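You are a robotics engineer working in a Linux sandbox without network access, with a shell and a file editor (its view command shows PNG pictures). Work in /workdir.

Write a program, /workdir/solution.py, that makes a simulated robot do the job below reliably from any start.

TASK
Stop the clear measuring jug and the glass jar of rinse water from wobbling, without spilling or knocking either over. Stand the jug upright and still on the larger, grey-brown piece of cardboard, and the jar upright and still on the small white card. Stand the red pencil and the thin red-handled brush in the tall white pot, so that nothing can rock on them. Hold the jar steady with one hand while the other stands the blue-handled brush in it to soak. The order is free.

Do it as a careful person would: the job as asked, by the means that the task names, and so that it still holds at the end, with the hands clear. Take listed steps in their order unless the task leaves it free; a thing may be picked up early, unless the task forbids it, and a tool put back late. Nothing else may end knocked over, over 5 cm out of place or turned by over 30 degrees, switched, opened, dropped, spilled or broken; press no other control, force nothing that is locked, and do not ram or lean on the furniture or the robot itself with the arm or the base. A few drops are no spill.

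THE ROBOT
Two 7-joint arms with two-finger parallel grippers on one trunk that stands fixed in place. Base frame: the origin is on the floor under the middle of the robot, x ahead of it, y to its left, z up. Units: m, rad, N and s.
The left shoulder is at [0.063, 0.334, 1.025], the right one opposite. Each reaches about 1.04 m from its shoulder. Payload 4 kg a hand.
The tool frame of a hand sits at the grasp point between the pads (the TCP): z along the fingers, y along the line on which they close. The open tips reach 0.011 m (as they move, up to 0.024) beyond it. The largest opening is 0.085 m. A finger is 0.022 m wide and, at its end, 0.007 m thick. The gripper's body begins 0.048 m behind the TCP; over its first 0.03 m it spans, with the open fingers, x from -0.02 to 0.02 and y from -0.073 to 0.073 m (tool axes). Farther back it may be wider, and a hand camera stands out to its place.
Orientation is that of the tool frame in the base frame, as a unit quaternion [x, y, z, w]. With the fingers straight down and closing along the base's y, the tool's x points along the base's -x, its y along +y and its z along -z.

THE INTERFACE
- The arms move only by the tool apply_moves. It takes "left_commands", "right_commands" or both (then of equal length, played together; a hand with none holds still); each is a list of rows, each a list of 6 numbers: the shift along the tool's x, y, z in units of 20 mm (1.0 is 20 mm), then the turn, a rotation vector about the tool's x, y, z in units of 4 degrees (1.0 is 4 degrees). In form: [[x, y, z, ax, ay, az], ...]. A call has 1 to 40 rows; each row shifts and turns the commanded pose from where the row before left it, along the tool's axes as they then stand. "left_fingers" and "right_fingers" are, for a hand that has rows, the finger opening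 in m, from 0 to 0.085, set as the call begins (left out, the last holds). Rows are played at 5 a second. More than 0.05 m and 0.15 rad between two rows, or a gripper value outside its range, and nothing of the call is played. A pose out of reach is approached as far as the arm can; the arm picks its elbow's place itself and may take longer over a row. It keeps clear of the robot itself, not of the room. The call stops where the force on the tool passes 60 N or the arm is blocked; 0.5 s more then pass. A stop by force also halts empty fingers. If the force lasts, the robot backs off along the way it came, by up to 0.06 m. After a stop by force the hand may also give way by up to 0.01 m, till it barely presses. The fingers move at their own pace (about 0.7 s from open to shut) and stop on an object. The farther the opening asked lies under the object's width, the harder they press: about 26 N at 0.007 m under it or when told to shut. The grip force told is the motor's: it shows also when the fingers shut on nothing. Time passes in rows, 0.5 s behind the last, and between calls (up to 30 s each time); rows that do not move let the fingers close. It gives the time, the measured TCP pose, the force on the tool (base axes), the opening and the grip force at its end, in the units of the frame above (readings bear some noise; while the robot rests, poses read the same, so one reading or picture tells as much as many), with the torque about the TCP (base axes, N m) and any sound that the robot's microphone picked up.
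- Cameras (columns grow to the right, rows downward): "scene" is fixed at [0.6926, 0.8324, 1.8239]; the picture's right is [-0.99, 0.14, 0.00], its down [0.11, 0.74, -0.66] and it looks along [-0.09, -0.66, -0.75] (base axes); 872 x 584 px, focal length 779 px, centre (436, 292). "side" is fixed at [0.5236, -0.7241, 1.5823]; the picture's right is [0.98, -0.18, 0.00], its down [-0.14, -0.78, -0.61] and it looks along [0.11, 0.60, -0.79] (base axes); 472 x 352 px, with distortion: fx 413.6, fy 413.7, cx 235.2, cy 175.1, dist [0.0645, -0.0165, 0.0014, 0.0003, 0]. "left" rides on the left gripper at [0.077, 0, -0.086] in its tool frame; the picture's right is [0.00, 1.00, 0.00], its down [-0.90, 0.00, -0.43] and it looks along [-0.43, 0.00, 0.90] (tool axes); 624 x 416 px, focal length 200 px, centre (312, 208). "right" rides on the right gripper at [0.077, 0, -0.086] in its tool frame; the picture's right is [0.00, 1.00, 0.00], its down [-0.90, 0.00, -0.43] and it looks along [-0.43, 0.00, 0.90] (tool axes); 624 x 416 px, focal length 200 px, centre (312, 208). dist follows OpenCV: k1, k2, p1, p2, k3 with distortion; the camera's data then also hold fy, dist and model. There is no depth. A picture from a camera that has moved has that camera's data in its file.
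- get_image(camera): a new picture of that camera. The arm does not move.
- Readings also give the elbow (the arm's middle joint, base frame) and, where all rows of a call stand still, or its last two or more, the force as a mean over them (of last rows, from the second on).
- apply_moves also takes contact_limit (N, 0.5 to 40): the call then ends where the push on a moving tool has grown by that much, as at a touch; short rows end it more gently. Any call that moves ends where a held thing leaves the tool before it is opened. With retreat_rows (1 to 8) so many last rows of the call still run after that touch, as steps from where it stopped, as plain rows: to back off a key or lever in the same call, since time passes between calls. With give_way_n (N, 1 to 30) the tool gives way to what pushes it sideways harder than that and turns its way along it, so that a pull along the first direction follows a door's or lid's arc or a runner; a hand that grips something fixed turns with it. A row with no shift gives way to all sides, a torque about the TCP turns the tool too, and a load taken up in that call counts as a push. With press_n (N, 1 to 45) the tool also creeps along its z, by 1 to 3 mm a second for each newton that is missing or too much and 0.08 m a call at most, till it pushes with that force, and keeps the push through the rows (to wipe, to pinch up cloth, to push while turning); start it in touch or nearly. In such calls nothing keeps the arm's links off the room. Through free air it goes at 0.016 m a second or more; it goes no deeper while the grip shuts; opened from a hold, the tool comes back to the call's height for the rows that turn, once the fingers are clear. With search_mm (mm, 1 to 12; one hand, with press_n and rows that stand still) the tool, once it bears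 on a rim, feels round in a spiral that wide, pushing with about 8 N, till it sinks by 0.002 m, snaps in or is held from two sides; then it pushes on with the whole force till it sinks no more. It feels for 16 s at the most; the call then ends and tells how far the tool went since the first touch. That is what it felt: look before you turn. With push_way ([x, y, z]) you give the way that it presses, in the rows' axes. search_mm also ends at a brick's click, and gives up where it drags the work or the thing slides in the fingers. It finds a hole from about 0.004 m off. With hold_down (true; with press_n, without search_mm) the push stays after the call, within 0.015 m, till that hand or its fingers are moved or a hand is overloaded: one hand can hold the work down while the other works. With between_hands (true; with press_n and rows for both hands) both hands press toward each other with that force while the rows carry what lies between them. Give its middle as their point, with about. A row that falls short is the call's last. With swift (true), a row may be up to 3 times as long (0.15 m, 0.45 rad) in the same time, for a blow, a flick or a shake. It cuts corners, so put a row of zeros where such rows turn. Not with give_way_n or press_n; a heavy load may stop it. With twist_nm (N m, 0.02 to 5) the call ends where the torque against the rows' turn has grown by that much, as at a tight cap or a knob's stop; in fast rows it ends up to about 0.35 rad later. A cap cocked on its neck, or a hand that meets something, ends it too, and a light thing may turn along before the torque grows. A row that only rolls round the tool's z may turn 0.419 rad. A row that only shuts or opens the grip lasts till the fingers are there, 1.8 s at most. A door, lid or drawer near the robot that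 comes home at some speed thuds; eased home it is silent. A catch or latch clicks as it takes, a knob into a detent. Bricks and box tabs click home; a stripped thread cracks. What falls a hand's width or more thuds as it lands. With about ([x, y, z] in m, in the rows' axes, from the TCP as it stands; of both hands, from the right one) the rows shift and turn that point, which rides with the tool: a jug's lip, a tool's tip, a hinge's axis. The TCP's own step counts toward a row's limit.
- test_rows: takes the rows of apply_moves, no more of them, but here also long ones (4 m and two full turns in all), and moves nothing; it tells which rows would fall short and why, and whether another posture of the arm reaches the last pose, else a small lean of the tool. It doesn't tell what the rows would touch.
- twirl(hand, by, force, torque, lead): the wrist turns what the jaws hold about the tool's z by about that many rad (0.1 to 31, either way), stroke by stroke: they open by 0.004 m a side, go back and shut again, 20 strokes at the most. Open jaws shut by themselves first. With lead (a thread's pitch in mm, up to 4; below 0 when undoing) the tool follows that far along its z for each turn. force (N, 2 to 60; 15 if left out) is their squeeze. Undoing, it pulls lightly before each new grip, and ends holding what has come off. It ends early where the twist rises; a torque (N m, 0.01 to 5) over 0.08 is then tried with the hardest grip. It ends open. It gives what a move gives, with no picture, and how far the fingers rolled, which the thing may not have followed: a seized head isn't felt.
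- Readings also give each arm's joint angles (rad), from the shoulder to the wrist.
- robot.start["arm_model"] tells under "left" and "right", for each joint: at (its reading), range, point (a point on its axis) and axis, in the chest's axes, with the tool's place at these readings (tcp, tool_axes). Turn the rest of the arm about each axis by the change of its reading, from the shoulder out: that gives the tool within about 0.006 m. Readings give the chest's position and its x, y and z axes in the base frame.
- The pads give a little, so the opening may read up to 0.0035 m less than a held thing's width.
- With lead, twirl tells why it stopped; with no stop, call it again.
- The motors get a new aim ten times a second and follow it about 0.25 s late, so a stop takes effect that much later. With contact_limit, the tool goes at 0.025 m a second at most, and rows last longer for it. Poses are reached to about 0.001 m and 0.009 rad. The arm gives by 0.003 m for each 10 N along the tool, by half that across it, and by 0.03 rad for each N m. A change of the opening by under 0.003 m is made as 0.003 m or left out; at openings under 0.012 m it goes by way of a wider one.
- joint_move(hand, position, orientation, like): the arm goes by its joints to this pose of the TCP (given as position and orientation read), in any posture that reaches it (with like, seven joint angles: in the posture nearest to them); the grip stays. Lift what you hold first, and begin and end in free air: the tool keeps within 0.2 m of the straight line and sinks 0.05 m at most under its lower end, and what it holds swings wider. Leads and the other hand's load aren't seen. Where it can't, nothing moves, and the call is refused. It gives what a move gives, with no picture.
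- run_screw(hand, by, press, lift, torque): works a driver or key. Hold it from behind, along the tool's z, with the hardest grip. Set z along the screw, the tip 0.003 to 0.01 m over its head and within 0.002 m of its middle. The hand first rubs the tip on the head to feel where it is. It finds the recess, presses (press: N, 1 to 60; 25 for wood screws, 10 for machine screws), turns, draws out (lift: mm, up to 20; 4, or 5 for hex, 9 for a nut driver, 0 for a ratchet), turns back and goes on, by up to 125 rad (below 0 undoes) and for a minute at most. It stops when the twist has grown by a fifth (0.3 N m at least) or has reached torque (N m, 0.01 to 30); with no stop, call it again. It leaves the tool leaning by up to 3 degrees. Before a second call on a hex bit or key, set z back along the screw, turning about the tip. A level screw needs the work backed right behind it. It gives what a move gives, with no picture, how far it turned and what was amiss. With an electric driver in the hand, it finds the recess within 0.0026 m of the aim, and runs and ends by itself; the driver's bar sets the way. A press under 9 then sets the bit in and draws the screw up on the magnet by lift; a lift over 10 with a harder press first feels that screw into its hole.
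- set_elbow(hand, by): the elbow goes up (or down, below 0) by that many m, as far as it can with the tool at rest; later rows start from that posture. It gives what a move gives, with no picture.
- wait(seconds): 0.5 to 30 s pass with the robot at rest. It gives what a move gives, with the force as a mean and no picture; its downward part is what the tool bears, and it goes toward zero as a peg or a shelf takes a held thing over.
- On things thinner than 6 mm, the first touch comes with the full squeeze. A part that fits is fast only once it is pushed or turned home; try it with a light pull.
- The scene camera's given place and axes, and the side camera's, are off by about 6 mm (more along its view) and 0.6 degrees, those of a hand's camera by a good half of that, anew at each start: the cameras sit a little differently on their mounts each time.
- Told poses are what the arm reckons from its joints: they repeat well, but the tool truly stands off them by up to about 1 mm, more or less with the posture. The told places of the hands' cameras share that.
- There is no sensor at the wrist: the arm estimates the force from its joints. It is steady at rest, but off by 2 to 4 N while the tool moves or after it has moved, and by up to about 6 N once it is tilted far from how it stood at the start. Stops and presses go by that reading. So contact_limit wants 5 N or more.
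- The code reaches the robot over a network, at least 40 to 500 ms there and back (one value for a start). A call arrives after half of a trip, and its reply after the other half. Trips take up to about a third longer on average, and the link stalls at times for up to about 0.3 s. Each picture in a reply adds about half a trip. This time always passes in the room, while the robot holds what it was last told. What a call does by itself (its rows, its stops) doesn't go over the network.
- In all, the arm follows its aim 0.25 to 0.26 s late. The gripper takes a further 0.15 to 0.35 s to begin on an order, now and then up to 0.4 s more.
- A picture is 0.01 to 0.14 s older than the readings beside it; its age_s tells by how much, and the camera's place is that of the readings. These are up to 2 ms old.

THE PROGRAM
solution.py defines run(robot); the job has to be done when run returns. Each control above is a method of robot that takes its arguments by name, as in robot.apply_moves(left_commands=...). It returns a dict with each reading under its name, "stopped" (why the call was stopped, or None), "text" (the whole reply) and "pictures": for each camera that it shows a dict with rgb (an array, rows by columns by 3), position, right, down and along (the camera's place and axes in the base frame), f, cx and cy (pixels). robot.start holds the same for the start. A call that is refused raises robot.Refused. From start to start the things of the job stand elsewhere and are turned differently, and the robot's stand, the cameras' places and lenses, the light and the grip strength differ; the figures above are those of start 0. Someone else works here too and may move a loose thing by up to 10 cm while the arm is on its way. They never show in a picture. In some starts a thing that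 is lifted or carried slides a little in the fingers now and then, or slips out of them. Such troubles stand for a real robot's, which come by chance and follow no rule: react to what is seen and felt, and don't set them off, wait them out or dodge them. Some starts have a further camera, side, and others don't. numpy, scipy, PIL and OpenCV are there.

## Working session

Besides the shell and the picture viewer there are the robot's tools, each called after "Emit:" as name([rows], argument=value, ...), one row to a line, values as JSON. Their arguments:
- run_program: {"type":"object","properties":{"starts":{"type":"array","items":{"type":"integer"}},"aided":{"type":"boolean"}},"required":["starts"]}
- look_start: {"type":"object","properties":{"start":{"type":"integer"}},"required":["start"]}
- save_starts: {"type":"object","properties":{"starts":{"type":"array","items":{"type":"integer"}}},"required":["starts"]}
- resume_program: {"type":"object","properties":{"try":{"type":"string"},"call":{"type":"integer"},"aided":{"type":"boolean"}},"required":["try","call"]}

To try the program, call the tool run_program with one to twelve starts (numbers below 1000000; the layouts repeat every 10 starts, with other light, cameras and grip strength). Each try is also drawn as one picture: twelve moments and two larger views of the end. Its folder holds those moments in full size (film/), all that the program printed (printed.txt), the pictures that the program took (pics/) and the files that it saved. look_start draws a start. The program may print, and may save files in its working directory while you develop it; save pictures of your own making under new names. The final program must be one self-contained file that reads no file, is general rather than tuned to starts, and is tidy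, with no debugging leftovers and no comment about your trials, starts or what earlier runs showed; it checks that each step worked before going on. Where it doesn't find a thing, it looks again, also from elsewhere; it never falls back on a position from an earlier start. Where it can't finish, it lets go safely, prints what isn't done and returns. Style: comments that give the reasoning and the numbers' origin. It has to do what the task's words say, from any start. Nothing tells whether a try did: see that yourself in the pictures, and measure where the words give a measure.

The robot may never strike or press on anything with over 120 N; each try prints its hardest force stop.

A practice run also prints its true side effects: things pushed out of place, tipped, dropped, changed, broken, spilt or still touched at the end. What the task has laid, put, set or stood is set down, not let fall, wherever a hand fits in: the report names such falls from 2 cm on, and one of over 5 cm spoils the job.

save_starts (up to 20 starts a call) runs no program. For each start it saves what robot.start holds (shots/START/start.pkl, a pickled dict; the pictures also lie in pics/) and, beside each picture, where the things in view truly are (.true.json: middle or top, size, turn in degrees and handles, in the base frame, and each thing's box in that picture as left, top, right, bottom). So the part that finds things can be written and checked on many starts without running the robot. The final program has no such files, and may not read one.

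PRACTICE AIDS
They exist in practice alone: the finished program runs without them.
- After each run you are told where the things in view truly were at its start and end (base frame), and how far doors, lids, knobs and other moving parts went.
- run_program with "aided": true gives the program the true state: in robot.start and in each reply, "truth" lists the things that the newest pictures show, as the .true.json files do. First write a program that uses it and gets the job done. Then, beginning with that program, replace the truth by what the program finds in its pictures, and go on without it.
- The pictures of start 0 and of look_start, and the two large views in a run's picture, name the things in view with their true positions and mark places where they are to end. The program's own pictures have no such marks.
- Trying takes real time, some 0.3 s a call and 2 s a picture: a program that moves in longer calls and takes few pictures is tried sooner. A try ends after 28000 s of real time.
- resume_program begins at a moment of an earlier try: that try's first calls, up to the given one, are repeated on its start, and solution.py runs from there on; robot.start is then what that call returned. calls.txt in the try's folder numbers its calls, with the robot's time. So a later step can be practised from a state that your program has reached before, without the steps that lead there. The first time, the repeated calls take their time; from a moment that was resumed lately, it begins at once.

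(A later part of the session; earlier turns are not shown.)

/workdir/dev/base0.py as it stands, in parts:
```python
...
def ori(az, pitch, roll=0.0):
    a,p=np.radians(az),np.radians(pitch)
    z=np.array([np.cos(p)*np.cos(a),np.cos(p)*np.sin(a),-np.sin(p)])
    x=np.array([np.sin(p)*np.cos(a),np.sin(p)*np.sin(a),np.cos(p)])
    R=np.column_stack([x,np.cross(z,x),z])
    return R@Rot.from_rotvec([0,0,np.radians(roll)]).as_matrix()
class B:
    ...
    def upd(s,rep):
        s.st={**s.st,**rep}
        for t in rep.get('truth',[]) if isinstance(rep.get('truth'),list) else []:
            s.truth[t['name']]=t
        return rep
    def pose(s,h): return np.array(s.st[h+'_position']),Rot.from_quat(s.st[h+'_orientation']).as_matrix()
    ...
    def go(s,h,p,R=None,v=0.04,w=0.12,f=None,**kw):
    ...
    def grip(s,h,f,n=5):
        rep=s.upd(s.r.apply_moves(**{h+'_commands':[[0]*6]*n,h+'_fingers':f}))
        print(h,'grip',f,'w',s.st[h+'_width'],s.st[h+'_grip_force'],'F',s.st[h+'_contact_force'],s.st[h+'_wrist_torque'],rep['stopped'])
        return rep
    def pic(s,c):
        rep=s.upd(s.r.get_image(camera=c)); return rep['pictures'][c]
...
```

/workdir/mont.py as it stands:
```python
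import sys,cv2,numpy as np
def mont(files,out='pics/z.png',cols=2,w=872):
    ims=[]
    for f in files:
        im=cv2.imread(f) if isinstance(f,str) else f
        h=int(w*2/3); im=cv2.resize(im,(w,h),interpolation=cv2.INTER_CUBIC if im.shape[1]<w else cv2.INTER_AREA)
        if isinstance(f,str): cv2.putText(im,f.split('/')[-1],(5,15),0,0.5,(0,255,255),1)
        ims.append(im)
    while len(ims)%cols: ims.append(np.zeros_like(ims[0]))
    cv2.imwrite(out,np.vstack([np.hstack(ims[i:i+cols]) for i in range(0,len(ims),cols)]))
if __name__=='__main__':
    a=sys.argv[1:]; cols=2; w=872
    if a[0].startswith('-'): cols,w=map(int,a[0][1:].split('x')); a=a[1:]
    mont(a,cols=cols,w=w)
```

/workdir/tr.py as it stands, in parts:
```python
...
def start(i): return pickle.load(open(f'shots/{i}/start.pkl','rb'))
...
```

View /workdir/pics/z.png

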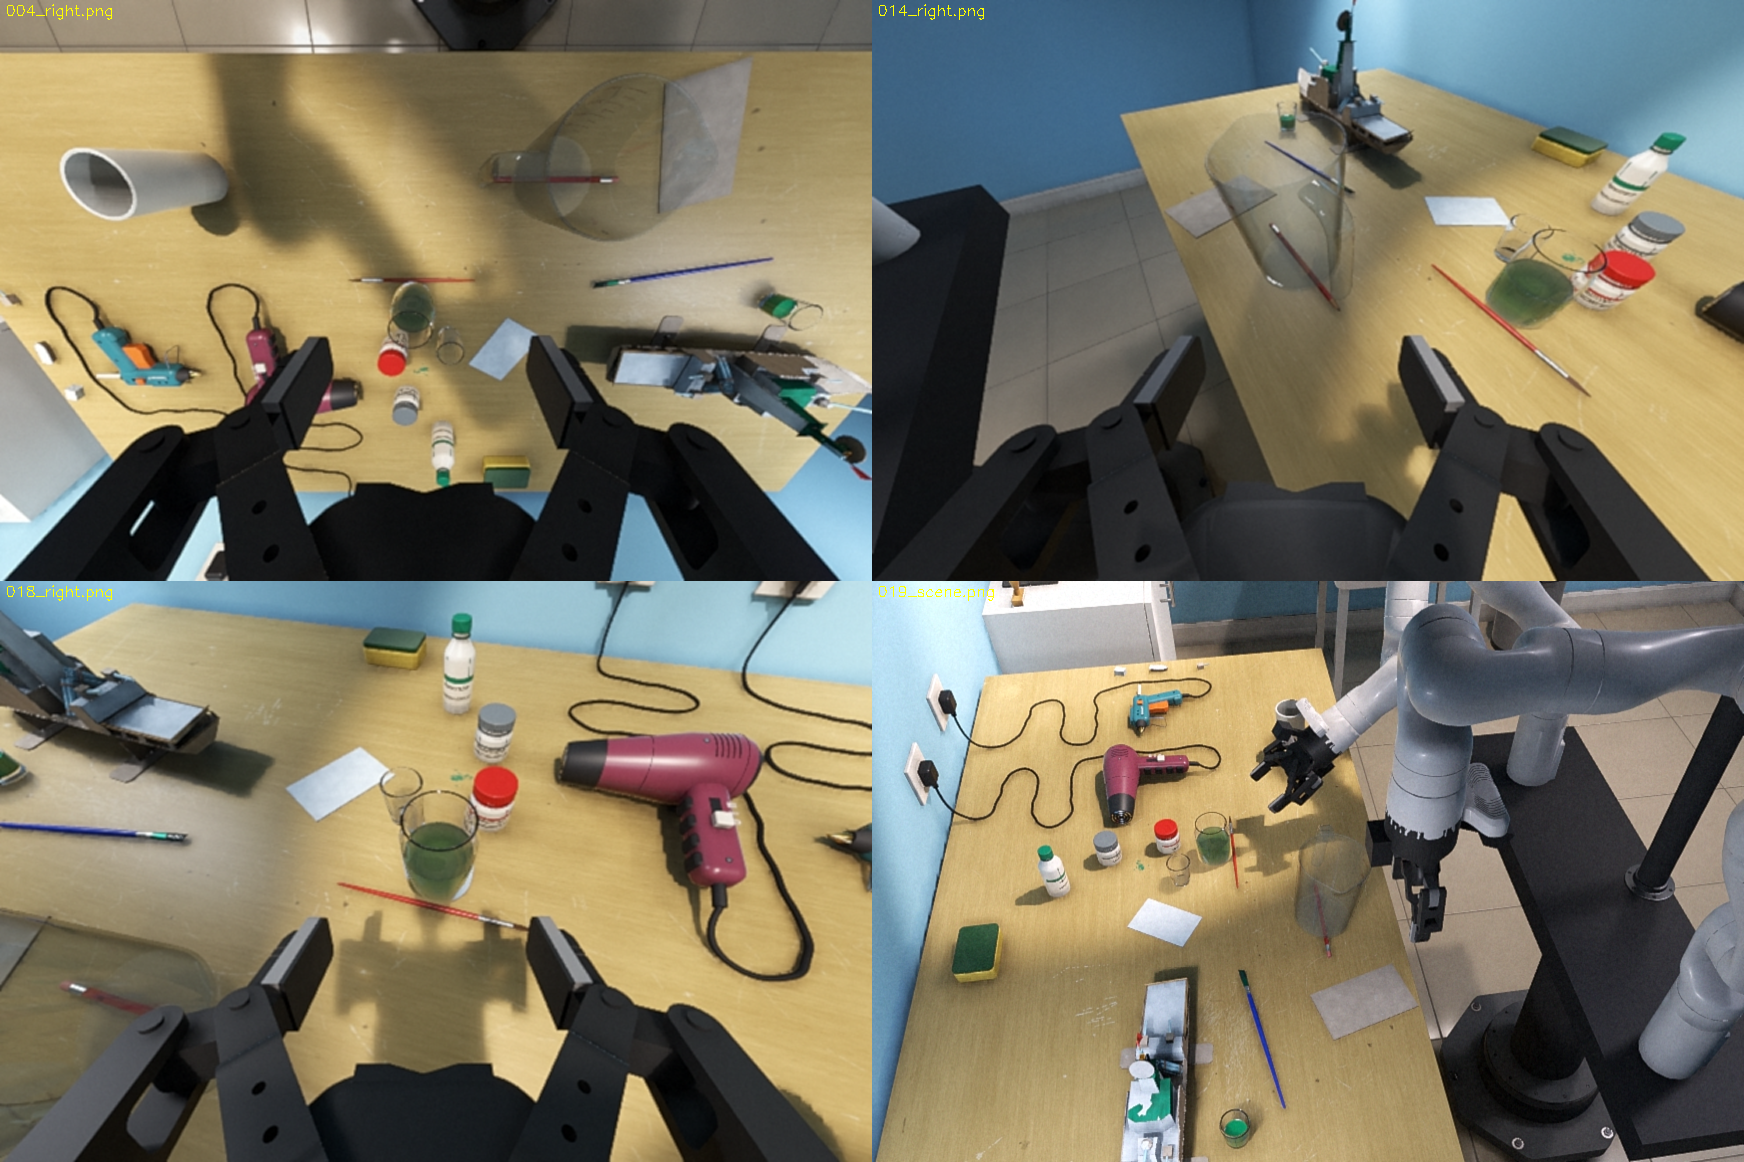

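```bash
cd /workdir; python3 -c "
import cv2,numpy as np
ims=[]
for i in range(8):
  for h in ['left']:
    im=cv2.imread(f'shots/{i}/pics/000_{h}.png')[225:345,170:455]
    ims.append(cv2.resize(im,None,fx=3,fy=3,interpolation=cv2.INTER_NEAREST))
cv2.imwrite('pics/z.png',np.vstack([np.hstack(ims[i:i+2]) for i in range(0,8,2)]))
"
```

```text
(no output)
```

View /workdir/pics/z.png

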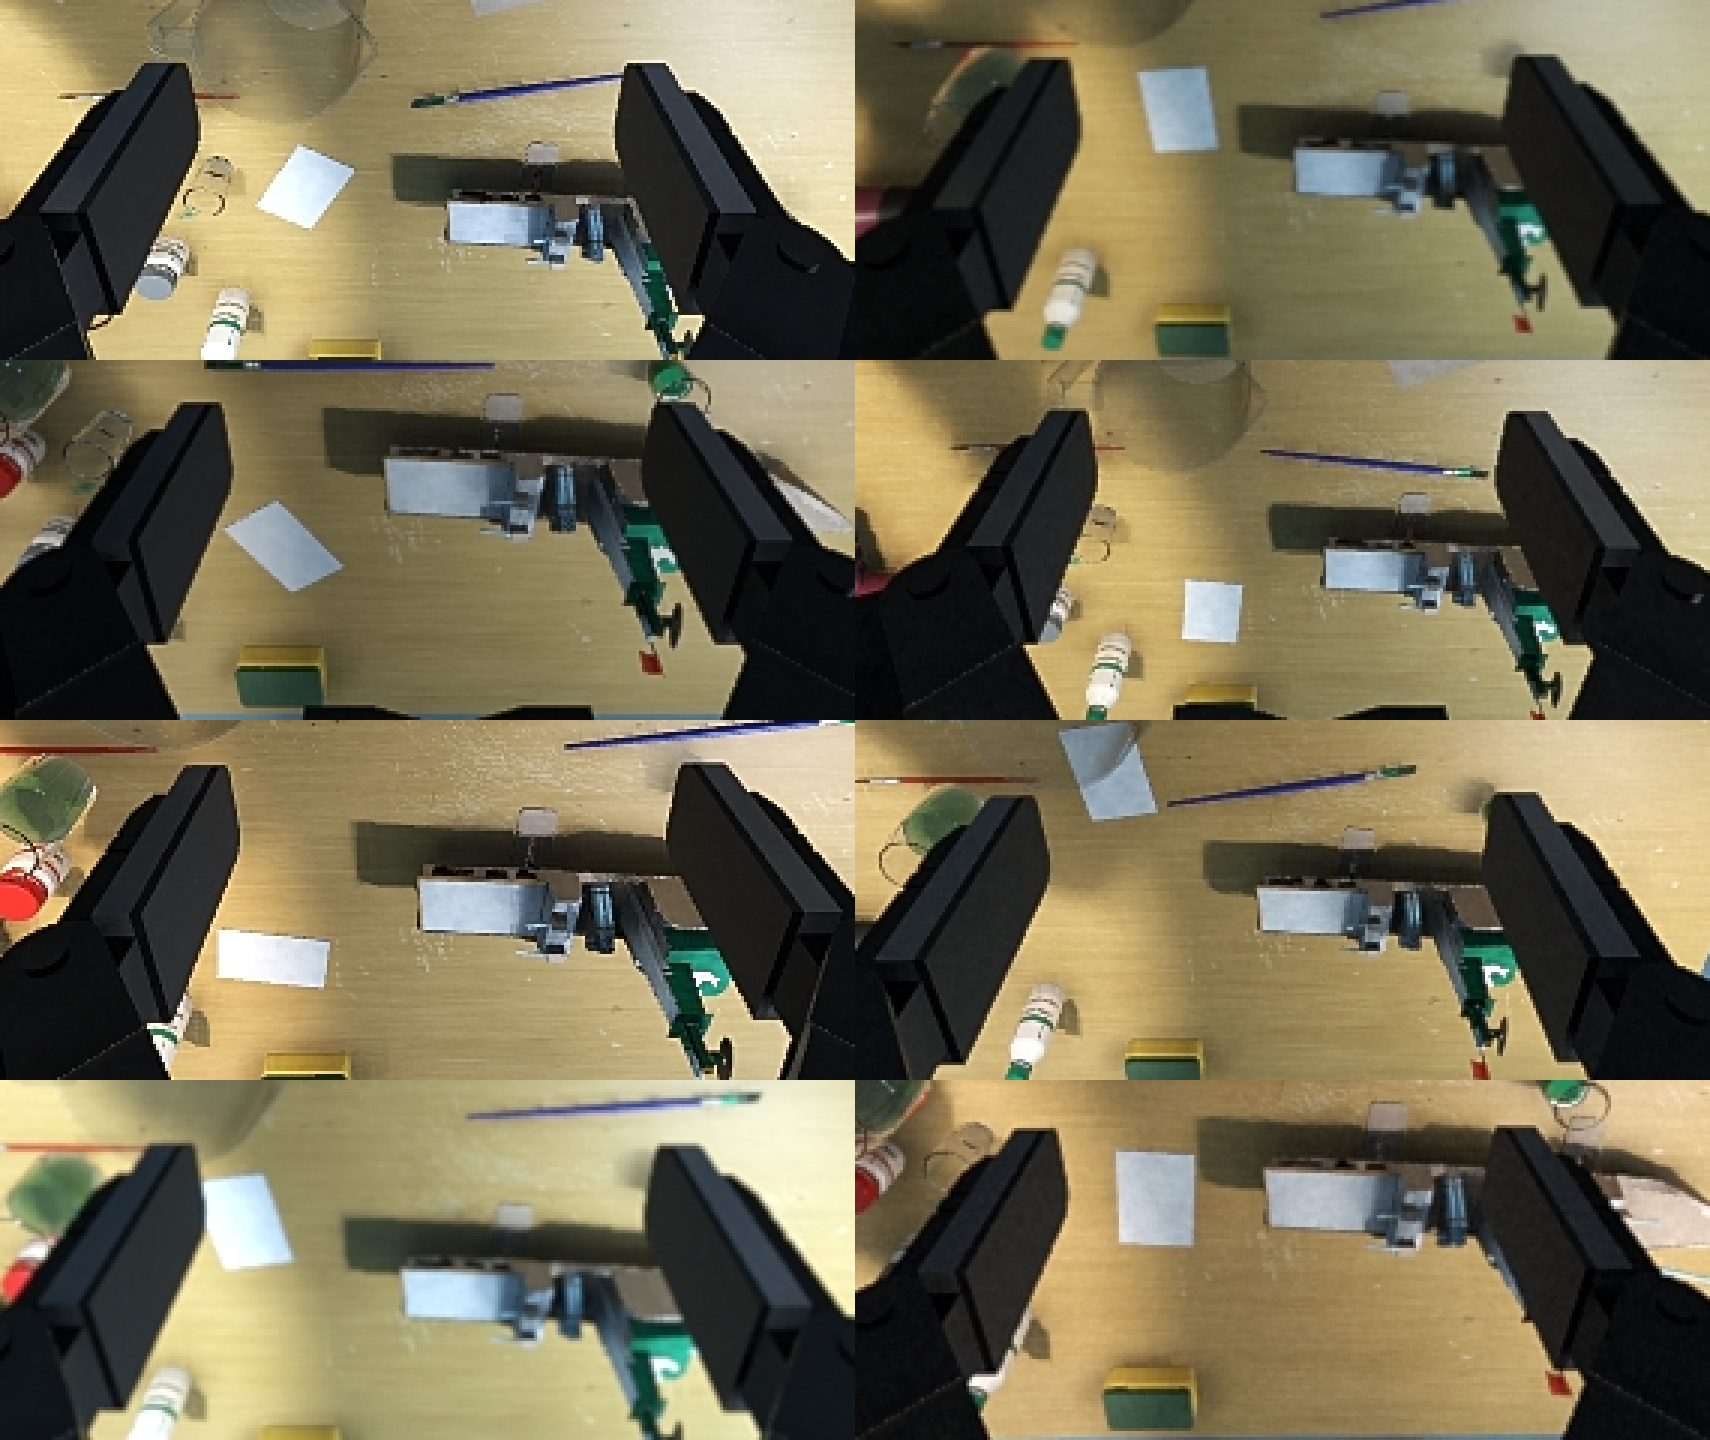

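```bash
cd /workdir && cat > dev/kin0.py <<'E'
class Chain:
    def __init__(s,start,h):
        m=start['arm_model'][h]; c=np.array(start['chest position'])
        s.at=np.array(m['at']); s.lo,s.hi=np.array(m['range']).T
        s.pt=np.array(m['point'])+c; s.ax=np.array(m['axis']); s.ax/=np.linalg.norm(s.ax,axis=1)[:,None]
        s.tcp=np.array(m['tcp'])+c; s.R0=Rot.from_matrix(np.array(m['tool_axes']).T).as_matrix()
    def fk(s,q):
        q=np.atleast_2d(q); n=len(q); R=np.tile(np.eye(3),(n,1,1)); t=np.zeros((n,3)); P=[];A=[]
        for i in range(7):
            P.append(R@s.pt[i]+t); A.append(R@s.ax[i])
            R=R@Rot.from_rotvec((q[:,i]-s.at[i])[:,None]*s.ax[i]).as_matrix()
            t=P[-1]-R@s.pt[i]
        return R@s.tcp+t,R@s.R0,np.stack(P,1),np.stack(A,1)
    def ik(s,p,R,q,it=60,rest=None):
        q=np.atleast_2d(q).copy()
        for k in range(it):
            tp,tR,P,A=s.fk(q)
            e=np.hstack([p-tp,0.3*Rot.from_matrix(R@tR.transpose(0,2,1)).as_rotvec()])
            J=np.concatenate([np.cross(A,tp[:,None]-P),0.3*A],2).transpose(0,2,1)
            Ji=J.transpose(0,2,1)@np.linalg.inv(J@J.transpose(0,2,1)+1e-4*np.eye(6))
            d=np.zeros_like(q) if rest is None or k>it-10 else 0.2*(rest-q)
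            dq=d+(Ji@(e-(J@d[...,None])[...,0])[...,None])[...,0]
            q=np.clip(q+dq/np.maximum(1,np.abs(dq).max(1)/0.3)[:,None],s.lo,s.hi)
        return q,np.linalg.norm(e,axis=1)
REST=np.array([0,0.6,0,1.5,0,0.8,0.])
def jm(b,h,p,R):
    C=Chain(b.r.start,h); p=np.array(p,float)
    q,e=C.ik(p,R,REST,rest=REST)
    print('ik',q.round(3),e)
    try:
        rep=b.upd(b.r.joint_move(hand=h,position=list(map(float,p)),orientation=list(map(float,Rot.from_matrix(R).as_quat())),like=list(map(float,q[0]))))
    except b.r.Refused as ex:
        print('refused',ex); return
    pp,RR=b.pose(h)
    print('jm',h,p,np.round((pp-p)*1000,1),b.st[h+'_joint angles'],rep['stopped'],b.st['time_s'],'fkerr',((C.fk(np.array(b.st[h+'_joint angles']))[0]-pp)*1000).round(1))
E
cat dev/base0.py dev/kin0.py > solution.py; cat >> solution.py <<'E'
def run(robot):
    b=B(robot)
    jm(b,'right',[0.45,-0.3,1.05],ori(0,90))
    jm(b,'left',[0.5,0.02,1.0],ori(0,90))
    b.pic('left')
    jm(b,'left',[0.53,-0.05,1.0],ori(90,90))
    b.pic('left');b.pic('right')
    jm(b,'right',[0.4,-0.4,1.05],ori(0,90))
    jm(b,'left',[0.53,0.07,1.0],ori(-90,90))
    b.pic('left')
    jm(b,'left',[0.40,0.0,0.95],ori(0,45))
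    b.pic('left')
    jm(b,'left',[0.53,0.17,0.86],ori(-70,20))
    b.pic('left');b.pic('right');b.pic('scene');b.pic('side')
    b.go('left',[0.53,0.2,1.0])
    jm(b,'left',[0.4,0.2,1.0],ori(0,30))
    jm(b,'right',[0.4,-0.1,1.0],ori(90,20))
    b.pic('right');b.pic('scene')
    for f in (0.06,0.04,0.02,0.008,0.0):
        b.grip('left',f); b.pic('left');b.pic('right')
E
```

```text
(no output)
```

Emit:
run_program(starts=[0], aided=true)

```text
start 0: the program ran to its end; ended at 59 s after 36 calls; force stops 0; side effects: none; picture: runs/003_start0/film.png
truly, at the start (base frame, m): measuring jug middle [0.539, -0.015, 0.829], turned -90.0 degrees; cardboard test panel middle [0.509, 0.177, 0.751], turned -164.0 degrees; rinse jar middle [0.725, -0.18, 0.792], turned -90.0 degrees; white name card middle [0.822, -0.031, 0.751], turned 148.0 degrees; pencil middle [0.55, 0.0, 0.754], turned -90.0 degrees; brush pot middle [0.546, -0.443, 0.812], turned 65.0 degrees; round paint brush middle [0.69, -0.184, 0.753], turned -90.0 degrees; flat paint brush middle [0.678, 0.214, 0.754], turned -81.0 degrees
truly, at the end (base frame, m): measuring jug middle [0.539, -0.015, 0.829], turned -90.0 degrees; cardboard test panel middle [0.509, 0.177, 0.751], turned -164.0 degrees; rinse jar middle [0.725, -0.18, 0.792], turned -90.0 degrees; white name card middle [0.822, -0.031, 0.751], turned 148.0 degrees; pencil middle [0.55, 0.0, 0.754], turned -90.0 degrees; brush pot middle [0.546, -0.443, 0.812], turned 65.0 degrees; round paint brush middle [0.69, -0.184, 0.753], turned -90.0 degrees; flat paint brush middle [0.678, 0.214, 0.754], turned -81.0 degrees; red flag middle [0.834, 0.312, 0.938], turned -96.0 degrees; shot glass of paint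 middle [0.729, 0.373, 0.775], turned -90.0 degrees; cardboard ship middle [0.835, 0.334, 0.843], turned -96.0 degrees; gun turret middle [0.843, 0.421, 0.849], turned to -0.0 degrees (shut 0.0, open 70.0)
truly, parts that move: gun turret turns from 0 (shut) to 70 (open) degrees: -0 at the start, -0 to -0 on the way, -0 at the end
ik [[ 0.047  0.208 -0.033  1.611  0.007  1.323 -0.081]] [7.01103895e-16]
jm right [ 0.45 -0.3   1.05] [-0.6 -0.3 -0.4] [0.007, 0.211, -0.084, 1.607, 0.017, 1.326, -0.087] None 8.0 fkerr [[0.6 0.9 0.7]]
ik [[ 0.59   0.583 -0.039  1.203  0.022  1.356 -0.627]] [4.57014696e-16]
jm left [0.5  0.02 1.  ] [-0.2 -0.4  0.2] [0.593, 0.583, -0.033, 1.201, 0.017, 1.358, -0.625] None 17.8 fkerr [[ 0.2 -0.1  0.2]]
ik [[ 0.793  0.765  0.29   0.88  -0.2    1.519 -2.141]] [7.11499968e-16]
jm left [ 0.53 -0.05  1.  ] [-0.1  0.  -0.5] [0.805, 0.768, 0.316, 0.881, -0.216, 1.52, -2.133] None 23.0 fkerr [[-0.  -0.3 -0.5]]
ik [[-0.138  0.103  0.077  1.738 -0.008  1.301  0.217]] [3.17016127e-16]
jm right [ 0.4  -0.4   1.05] [-0.2  0.1  0.1] [-0.194, 0.106, 0.017, 1.735, -0.005, 1.304, 0.209] None 25.1 fkerr [[-0.2  0.1 -0.3]]
ik [[ 0.309  0.609 -0.364  1.199  0.209  1.369  0.917]] [5.12468869e-16]
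jm left [0.53 0.07 1.  ] [-0.4 -0.2 -0.3] [0.297, 0.616, -0.391, 1.194, 0.225, 1.377, 0.902] None 34.7 fkerr [[-0.2 -0.3  0.1]]
ik [[ 2.097  0.726  1.348  2.12  -0.199  0.33  -0.834]] [3.73981939e-16]
refused it found no way there; nothing moved
ik [[-1.049  1.568 -1.312  2.024  0.621  0.252  1.13 ]] [7.52232687e-16]
jm left [0.53 0.17 0.86] [0.7 0.  0.6] [-1.045, 1.557, -1.306, 2.019, 0.576, 0.251, 1.166] None 39.2 fkerr [[0.7 0.4 0.1]]
left go [0.53 0.2  1.  ] err [-1.8  0.  -0.5] 0.5 None F [2.1, -4.7, -1.1] w 0.0852 0.0 q [-1.143, 1.344, -1.581, 1.986, 0.449, 0.461, 0.998] t 41.2 []
ik [[ 0.575  0.06  -0.498  2.531 -1.341 -0.92   0.488]] [0.07964821]
refused it found no way there; nothing moved
ik [[-0.991  1.33  -1.606  2.147  0.361  0.479  1.085]] [4.02166006e-16]
jm right [ 0.4 -0.1  1. ] [-0.1  0.   0. ] [-0.991, 1.321, -1.604, 2.147, 0.354, 0.478, 1.086] None 47.0 fkerr [[0.  0.1 0.2]]
left grip 0.06 w 0.0603 0.1 F [3.1, -3.7, 0.3] [0.16, 0.01, -0.06] None
left grip 0.04 w 0.0405 0.2 F [3.0, -3.7, 0.2] [0.16, -0.01, -0.05] None
left grip 0.02 w 0.0204 0.1 F [3.0, -3.7, 0.2] [0.17, -0.01, -0.03] None
left grip 0.008 w 0.0084 0.0 F [3.0, -3.8, 0.2] [0.16, 0.0, -0.04] None
left grip 0.0 w 0.0 20.9 F [3.0, -3.8, 0.2] [0.15, -0.01, -0.04] None
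```

```bash
cd /workdir; R=$(ls -d runs/* | tail -1); cat $R/printed.txt | cut -c1-260; ls $R/pics | grep png | tr '\n' ' '
```

```text
ik [[ 0.047  0.208 -0.033  1.611  0.007  1.323 -0.081]] [7.01103895e-16]
jm right [ 0.45 -0.3   1.05] [-0.6 -0.3 -0.4] [0.007, 0.211, -0.084, 1.607, 0.017, 1.326, -0.087] None 8.0 fkerr [[0.6 0.9 0.7]]
ik [[ 0.59   0.583 -0.039  1.203  0.022  1.356 -0.627]] [4.57014696e-16]
jm left [0.5  0.02 1.  ] [-0.2 -0.4  0.2] [0.593, 0.583, -0.033, 1.201, 0.017, 1.358, -0.625] None 17.8 fkerr [[ 0.2 -0.1  0.2]]
ik [[ 0.793  0.765  0.29   0.88  -0.2    1.519 -2.141]] [7.11499968e-16]
jm left [ 0.53 -0.05  1.  ] [-0.1  0.  -0.5] [0.805, 0.768, 0.316, 0.881, -0.216, 1.52, -2.133] None 23.0 fkerr [[-0.  -0.3 -0.5]]
ik [[-0.138  0.103  0.077  1.738 -0.008  1.301  0.217]] [3.17016127e-16]
jm right [ 0.4  -0.4   1.05] [-0.2  0.1  0.1] [-0.194, 0.106, 0.017, 1.735, -0.005, 1.304, 0.209] None 25.1 fkerr [[-0.2  0.1 -0.3]]
ik [[ 0.309  0.609 -0.364  1.199  0.209  1.369  0.917]] [5.12468869e-16]
jm left [0.53 0.07 1.  ] [-0.4 -0.2 -0.3] [0.297, 0.616, -0.391, 1.194, 0.225, 1.377, 0.902] None 34.7 fkerr [[-0.2 -0.3  0.1]]
ik [[ 2.097  0.726  1.348  2.12  -0.199  0.33  -0.834]] [3.73981939e-16]
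refused it found no way there; nothing moved
ik [[-1.049  1.568 -1.312  2.024  0.621  0.252  1.13 ]] [7.52232687e-16]
jm left [0.53 0.17 0.86] [0.7 0.  0.6] [-1.045, 1.557, -1.306, 2.019, 0.576, 0.251, 1.166] None 39.2 fkerr [[0.7 0.4 0.1]]
left go [0.53 0.2  1.  ] err [-1.8  0.  -0.5] 0.5 None F [2.1, -4.7, -1.1] w 0.0852 0.0 q [-1.143, 1.344, -1.581, 1.986, 0.449, 0.461, 0.998] t 41.2 []
ik [[ 0.575  0.06  -0.498  2.531 -1.341 -0.92   0.488]] [0.07964821]
refused it found no way there; nothing moved
ik [[-0.991  1.33  -1.606  2.147  0.361  0.479  1.085]] [4.02166006e-16]
jm right [ 0.4 -0.1  1. ] [-0.1  0.   0. ] [-0.991, 1.321, -1.604, 2.147, 0.354, 0.478, 1.086] None 47.0 fkerr [[0.  0.1 0.2]]
left grip 0.06 w 0.0603 0.1 F [3.1, -3.7, 0.3] [0.16, 0.01, -0.06] None
left grip 0.04 w 0.0405 0.2 F [3.0, -3.7, 0.2] [0.16, -0.01, -0.05] None
left grip 0.02 w 0.0204 0.1 F [3.0, -3.7, 0.2] [0.17, -0.01, -0.03] None
left grip 0.008 w 0.0084 0.0 F [3.0, -3.8, 0.2] [0.16, 0.0, -0.04] None
left grip 0.0 w 0.0 20.9 F [3.0, -3.8, 0.2] [0.15, -0.01, -0.04] None
000_left.png 000_right.png 000_scene.png 000_side.png 005_left.png 008_left.png 009_right.png 013_left.png 015_left.png 017_left.png 018_right.png 019_scene.png 020_side.png 025_right.png 026_scene.png 028_left.png 029_right.png 031_left.png 032_right.png 035_left.png 036_right.png 038_left.png 039_right.png 041_left.png 042_right.png 
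```

```bash
cd /workdir; P=runs/003_start0/pics; python3 mont.py $P/005_left.png $P/008_left.png $P/013_left.png $P/017_left.png $P/025_right.png $P/026_scene.png
```

```text
(no output)
```

View /workdir/pics/z.png

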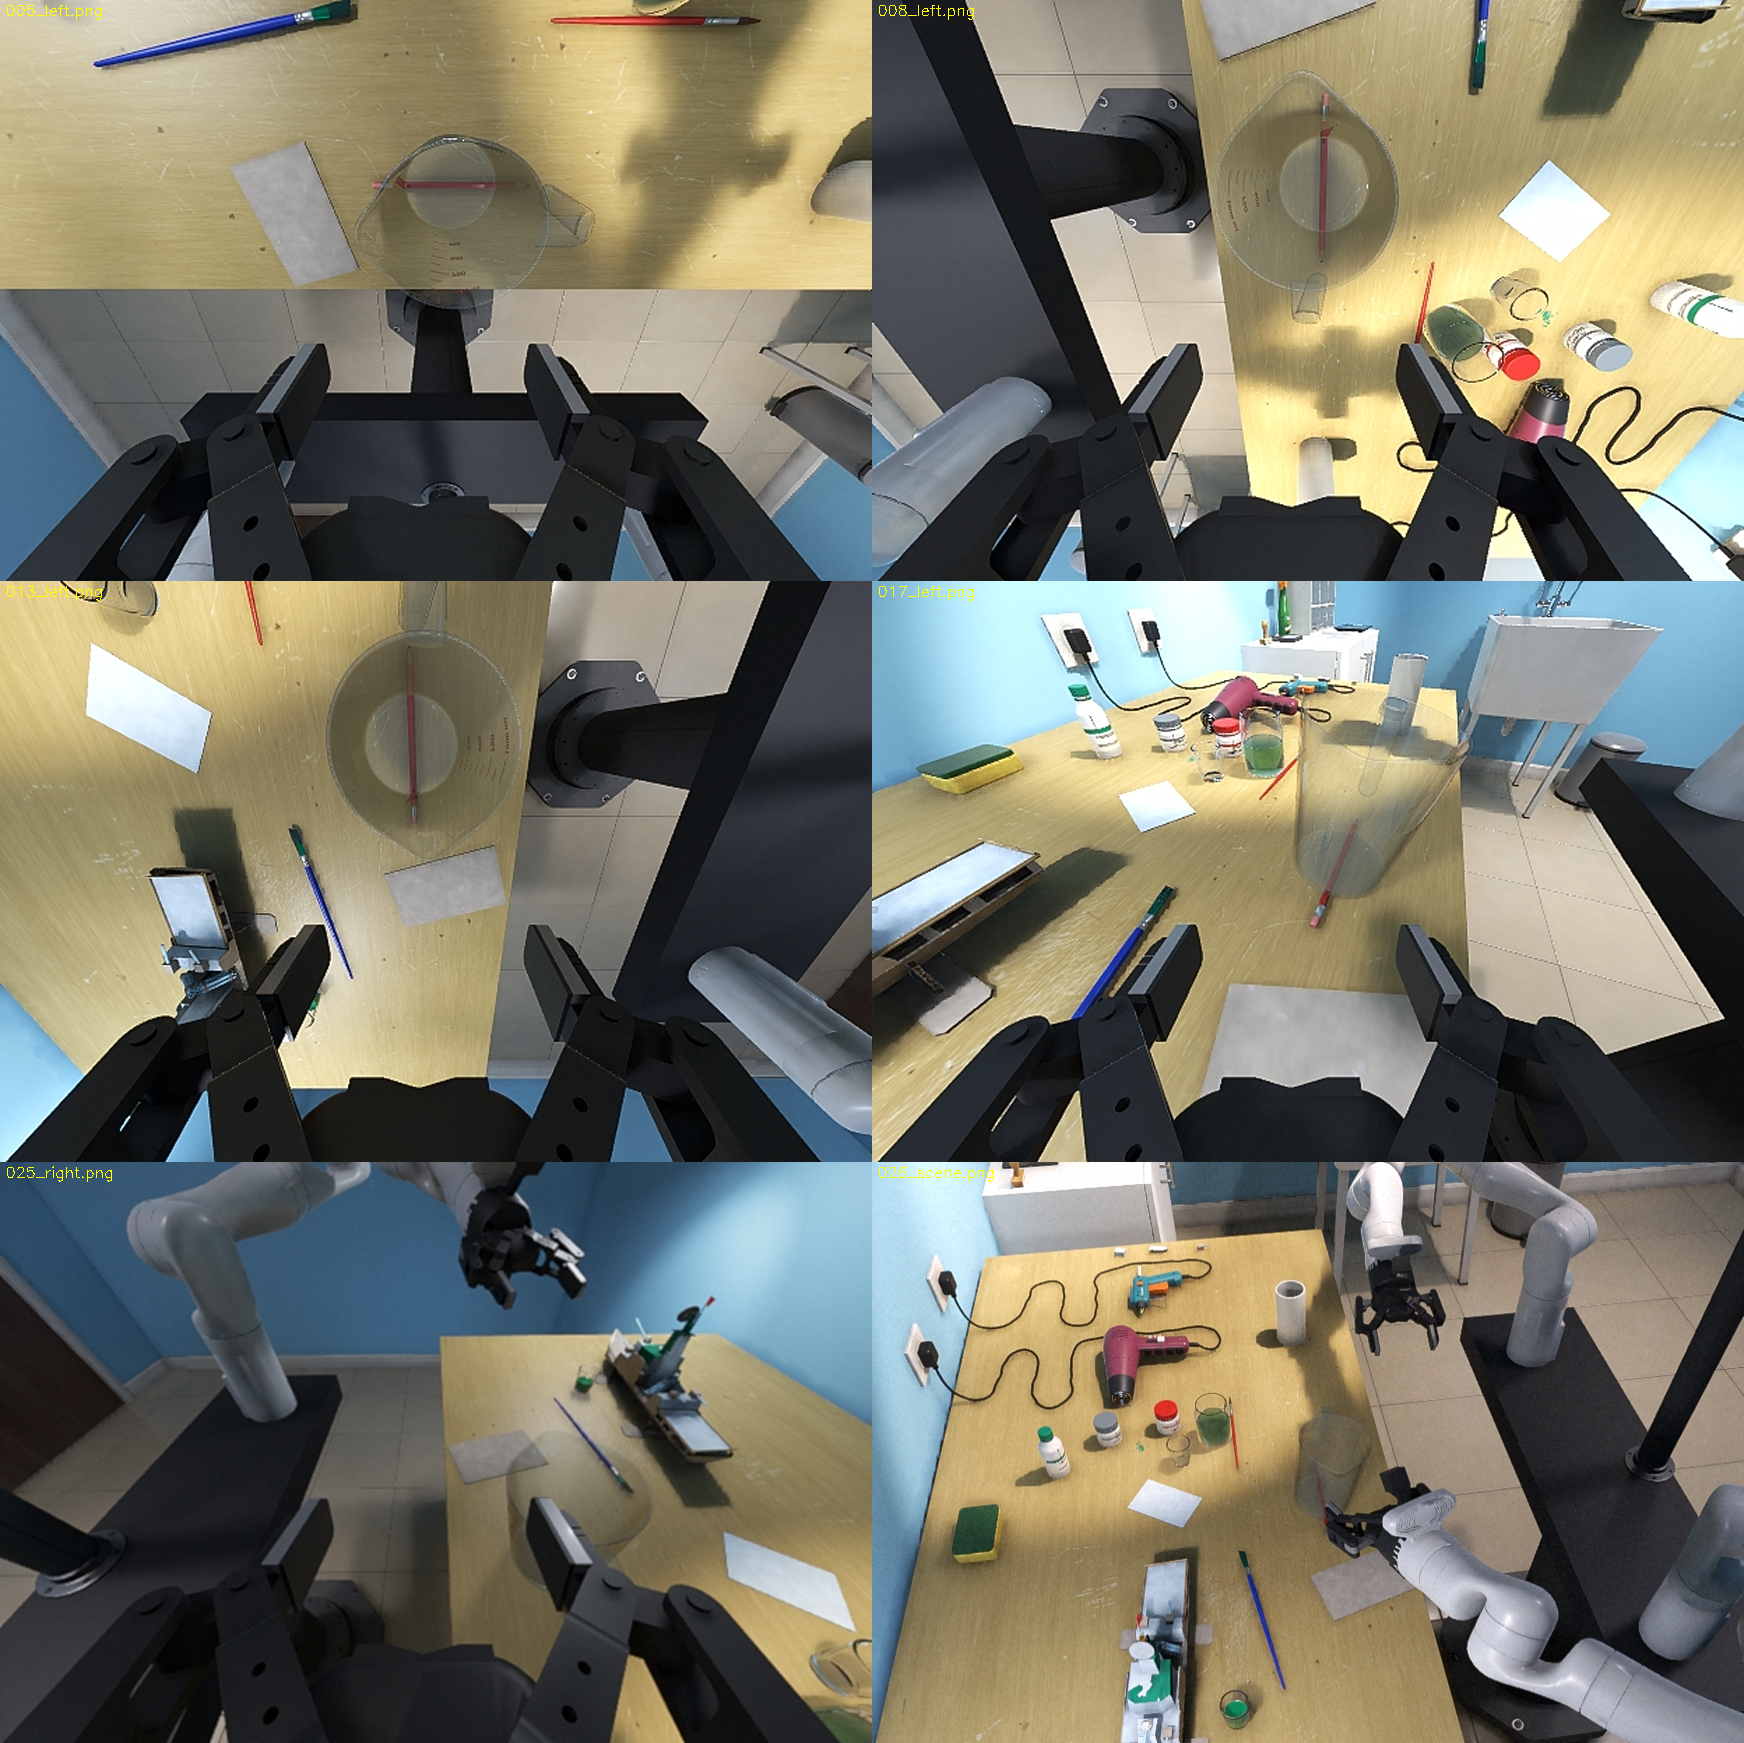

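```bash
cd /workdir; cat dev/base0.py dev/kin0.py > solution.py; cat >> solution.py <<'E'
def run(robot):
    b=B(robot)
    jm(b,'right',[0.5,-0.3,1.1],ori(0,90))
    jm(b,'left',[0.55,0.15,1.05],ori(0,90))
    jm(b,'right',[0.55,-0.08,1.15],ori(90,-20))
    out=[]
    def snap():
        out.append((b.pic('right'),b.pose('left'),b.st['left_width'],b.st['left_joint angles']))
    snap()
    jm(b,'left',[0.55,0.15,1.05],ori(90,90))
    snap()
    for f in (0.05,0.025,0.008):
        b.grip('left',f); snap()
    pickle.dump(out,open('grip.pkl','wb'))
E
```

```text
(no output)
```

Emit:
run_program(starts=[4])

```text
start 4: the program ran to its end; ended at 34 s after 12 calls; force stops 0; side effects: none; picture: runs/004_start4/film.png
truly, at the start (base frame, m): measuring jug middle [0.489, -0.015, 0.829], turned -90.0 degrees; cardboard test panel middle [0.443, 0.335, 0.751], turned 18.0 degrees; rinse jar middle [0.675, -0.18, 0.792], turned -90.0 degrees; white name card middle [0.895, -0.022, 0.751], turned -100.0 degrees; pencil middle [0.5, 0.0, 0.754], turned -90.0 degrees; brush pot middle [0.424, -0.29, 0.812], turned -86.0 degrees; round paint brush middle [0.64, -0.184, 0.753], turned -90.0 degrees; flat paint brush middle [0.623, 0.379, 0.754], turned 97.0 degrees; red flag middle [0.784, 0.312, 0.938], turned -96.0 degrees
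truly, at the end (base frame, m): measuring jug middle [0.489, -0.015, 0.829], turned -90.0 degrees; cardboard test panel middle [0.443, 0.335, 0.751], turned 18.0 degrees; rinse jar middle [0.675, -0.18, 0.792], turned -90.0 degrees; white name card middle [0.895, -0.022, 0.751], turned -100.0 degrees; pencil middle [0.5, 0.0, 0.754], turned -90.0 degrees; brush pot middle [0.424, -0.29, 0.812], turned -86.0 degrees; round paint brush middle [0.64, -0.184, 0.753], turned -90.0 degrees; flat paint brush middle [0.623, 0.379, 0.754], turned 97.0 degrees; red flag middle [0.784, 0.312, 0.938], turned -96.0 degrees; shot glass of paint middle [0.679, 0.374, 0.775], turned -90.0 degrees; cardboard ship middle [0.785, 0.334, 0.843], turned -96.0 degrees; red paint pot cap middle [0.76, -0.215, 0.798], turned -90.0 degrees; dryer switch middle [0.765, -0.416, 0.8], slid to -0.0 (shut 0.0, open 0.022); gun turret middle [0.793, 0.421, 0.849], turned to -0.0 degrees (shut 0.0, open 70.0); red paint pot middle [0.76, -0.215, 0.775], turned -90.0 degrees; empty shot glass middle [0.74, -0.125, 0.775], turned -90.0 degrees
truly, parts that move: dryer switch slides from 0 (shut) to 22 (open) mm: -0 at the start, -0 to -0 on the way, -0 at the end; gun turret turns from 0 (shut) to 70 (open) degrees: -0 at the start, -0 to -0 on the way, -0 at the end
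ik [[ 0.052  0.307 -0.018  1.316  0.006  1.519 -0.07 ]] [4.02184206e-16]
jm right [ 0.5 -0.3  1.1] [-0.2  0.   0.1] [0.051, 0.309, -0.019, 1.314, 0.003, 1.522, -0.068] None 8.5 fkerr [[-0.2  0.5 -0.3]]
ik [[ 0.332  0.521 -0.031  1.147  0.016  1.474 -0.361]] [5.5349248e-16]
jm left [0.55 0.15 1.05] [ 0.4 -0.1  0. ] [0.346, 0.524, -0.003, 1.143, 0.0, 1.478, -0.346] None 17.8 fkerr [[ 0.2  0.2 -0.6]]
ik [[-0.695  1.79  -1.876  1.673  0.04   0.621  1.505]] [2.92796194e-16]
refused it found no way there; nothing moved
ik [[ 0.512  0.523  0.296  1.157 -0.147  1.482 -1.811]] [3.50148531e-16]
jm left [0.55 0.15 1.05] [-0.5 -0.3 -0.2] [0.518, 0.52, 0.304, 1.162, -0.15, 1.477, -1.806] None 24.2 fkerr [[ 0.2 -0.1  0.4]]
left grip 0.05 w 0.0504 0.1 F [0.8, -0.6, 0.6] [0.16, 0.14, 0.13] None
left grip 0.025 w 0.0253 0.1 F [0.5, -0.4, 0.7] [0.14, 0.11, 0.13] None
left grip 0.008 w 0.0087 0.0 F [0.5, -0.3, 0.6] [0.13, 0.12, 0.14] None
```

```bash
cd /workdir; cat dev/base0.py dev/kin0.py > solution.py; cat >> solution.py <<'E'
def run(robot):
    b=B(robot)
    jm(b,'right',[0.5,-0.3,1.1],ori(0,90))
    jm(b,'left',[0.55,0.13,1.02],ori(0,90))
    b.go('right',[0.55,-0.10,1.04],ori(70,20))
    b.go('right',[0.55,-0.06,1.04],ori(90,-10))
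    out=[]
    def snap():
        out.append((b.pic('right'),b.pose('left'),b.st['left_width'],b.st['left_joint angles']))
    snap()
    jm(b,'left',[0.55,0.13,1.02],ori(90,90))
    snap()
    for f in (0.05,0.025,0.008):
        b.grip('left',f); snap()
    pickle.dump(out,open('grip.pkl','wb'))
E
```

```text
(no output)
```

Emit:
run_program(starts=[4], aided=true)

```text
start 4: the program ran to its end; ended at 40 s after 13 calls; force stops 0; side effects: none; picture: runs/005_start4/film.png
truly, at the start (base frame, m): measuring jug middle [0.489, -0.015, 0.829], turned -90.0 degrees; cardboard test panel middle [0.443, 0.335, 0.751], turned 18.0 degrees; rinse jar middle [0.675, -0.18, 0.792], turned -90.0 degrees; white name card middle [0.895, -0.022, 0.751], turned -100.0 degrees; pencil middle [0.5, 0.0, 0.754], turned -90.0 degrees; brush pot middle [0.424, -0.29, 0.812], turned -86.0 degrees; round paint brush middle [0.64, -0.184, 0.753], turned -90.0 degrees; flat paint brush middle [0.623, 0.379, 0.754], turned 97.0 degrees; red flag middle [0.784, 0.312, 0.938], turned -96.0 degrees
truly, at the end (base frame, m): measuring jug middle [0.489, -0.015, 0.829], turned -90.0 degrees; cardboard test panel middle [0.443, 0.335, 0.751], turned 18.0 degrees; rinse jar middle [0.675, -0.18, 0.792], turned -90.0 degrees; white name card middle [0.895, -0.022, 0.751], turned -100.0 degrees; pencil middle [0.5, 0.0, 0.754], turned -90.0 degrees; brush pot middle [0.424, -0.29, 0.812], turned -86.0 degrees; round paint brush middle [0.64, -0.184, 0.753], turned -90.0 degrees; flat paint brush middle [0.623, 0.379, 0.754], turned 97.0 degrees; red flag middle [0.784, 0.312, 0.938], turned -96.0 degrees; empty shot glass middle [0.74, -0.125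, 0.775], turned -90.0 degrees; red paint pot cap middle [0.76, -0.215, 0.798], turned -90.0 degrees; shot glass of paint middle [0.679, 0.374, 0.775], turned -90.0 degrees; red paint pot middle [0.76, -0.215, 0.775], turned -90.0 degrees; cardboard ship middle [0.785, 0.334, 0.843], turned -96.0 degrees; gun turret middle [0.793, 0.421, 0.849], turned to -0.0 degrees (shut 0.0, open 70.0); grey paint pot cap middle [0.87, -0.2, 0.798], turned -90.0 degrees
truly, parts that move: dryer switch slides from 0 (shut) to 22 (open) mm: -0 at the start, -0 to -0 on the way, -0 at the end; gun turret turns from 0 (shut) to 70 (open) degrees: -0 at the start, -0 to -0 on the way, -0 at the end
ik [[ 0.052  0.307 -0.018  1.316  0.006  1.519 -0.07 ]] [4.02184206e-16]
jm right [ 0.5 -0.3  1.1] [-0.4  0.  -0.3] [0.038, 0.311, -0.038, 1.314, 0.01, 1.522, -0.077] None 8.5 fkerr [[-0.   0.1 -0.7]]
ik [[ 0.368  0.55  -0.029  1.195  0.016  1.397 -0.396]] [2.67158642e-16]
jm left [0.55 0.13 1.02] [ 0.2  0.3 -0.3] [0.375, 0.548, -0.016, 1.199, 0.005, 1.393, -0.389] None 17.9 fkerr [[-0.5 -0.9 -0.2]]
right go [ 0.55 -0.1   1.04] err [0.2 0.  0.4] 0.58 None F [0.6, 1.0, -0.8] w 0.0851 0.1 q [-0.759, 0.733, -0.983, 1.969, -1.215, 0.583, 2.307] t 21.8 []
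right go [ 0.55 -0.06  1.04] err [ 0.  -0.3 -0.2] 0.61 None F [4.4, 3.9, -2.7] w 0.0851 0.1 q [-0.618, 1.274, -0.988, 1.665, -1.011, 1.018, 2.443] t 24.0 []
ik [[ 0.555  0.553  0.309  1.205 -0.162  1.407 -1.834]] [4.87378378e-16]
jm left [0.55 0.13 1.02] [-0.1  0.4  0.2] [0.571, 0.553, 0.339, 1.21, -0.18, 1.405, -1.817] None 29.9 fkerr [[-0.1 -0.1 -0.3]]
left grip 0.05 w 0.0504 0.0 F [0.3, -0.4, -0.3] [0.09, 0.02, 0.17] None
left grip 0.025 w 0.0253 0.1 F [0.2, -0.7, -0.2] [0.13, 0.0, 0.16] None
left grip 0.008 w 0.0087 0.0 F [0.1, -0.3, -0.2] [0.08, -0.01, 0.16] None
```

```bash
cd /workdir; R=$(ls -d runs/* | tail -1); ls $R; cat > g.py <<E
import pickle,numpy as np,cv2
from mont import mont
D=pickle.load(open('$R/grip.pkl','rb'))
outs=[]
for k in (0,1,3):
    pic,(p,R),w,q=D[k]
    ax=0 if k==0 else 1
    u=np.arange(-0.14,0.14,0.0005); z=np.arange(-0.30,0.05,0.0005)
    U,Z=np.meshgrid(u,z)
    P=p+U[...,None]*R[:,ax]+Z[...,None]*R[:,2]
    d=P-pic['position']; zz=d@pic['along']
    im=cv2.remap(pic['rgb'][...,::-1].copy(),(d@pic['right']/zz*pic['f']+pic['cx']-.5).astype('f4'),(d@pic['down']/zz*pic['f']+pic['cy']-.5).astype('f4'),cv2.INTER_CUBIC)
    im=(255*(im/255.)**0.6).astype('u1')
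    for a in np.arange(-0.12,0.13,0.02):
        x=int((a+0.14)/0.0005); im[:,x]=im[:,x]*0.6+np.array([0,100,100]); cv2.putText(im,'%d'%round(a*1000),(x-10,690),0,0.4,(0,0,255),1)
    for a in np.arange(-0.28,0.05,0.02):
        x=int((a+0.30)/0.0005); im[x]=im[x]*0.6+np.array([0,100,100]); cv2.putText(im,'%d'%round(a*1000),(0,x),0,0.4,(0,0,255),1)
    outs.append(im)
cv2.imwrite('pics/z.png',np.hstack(outs))
E
python3 g.py
```

```text
calls.txt
film
film.png
grip.pkl
pics
printed.txt
solution.py
```

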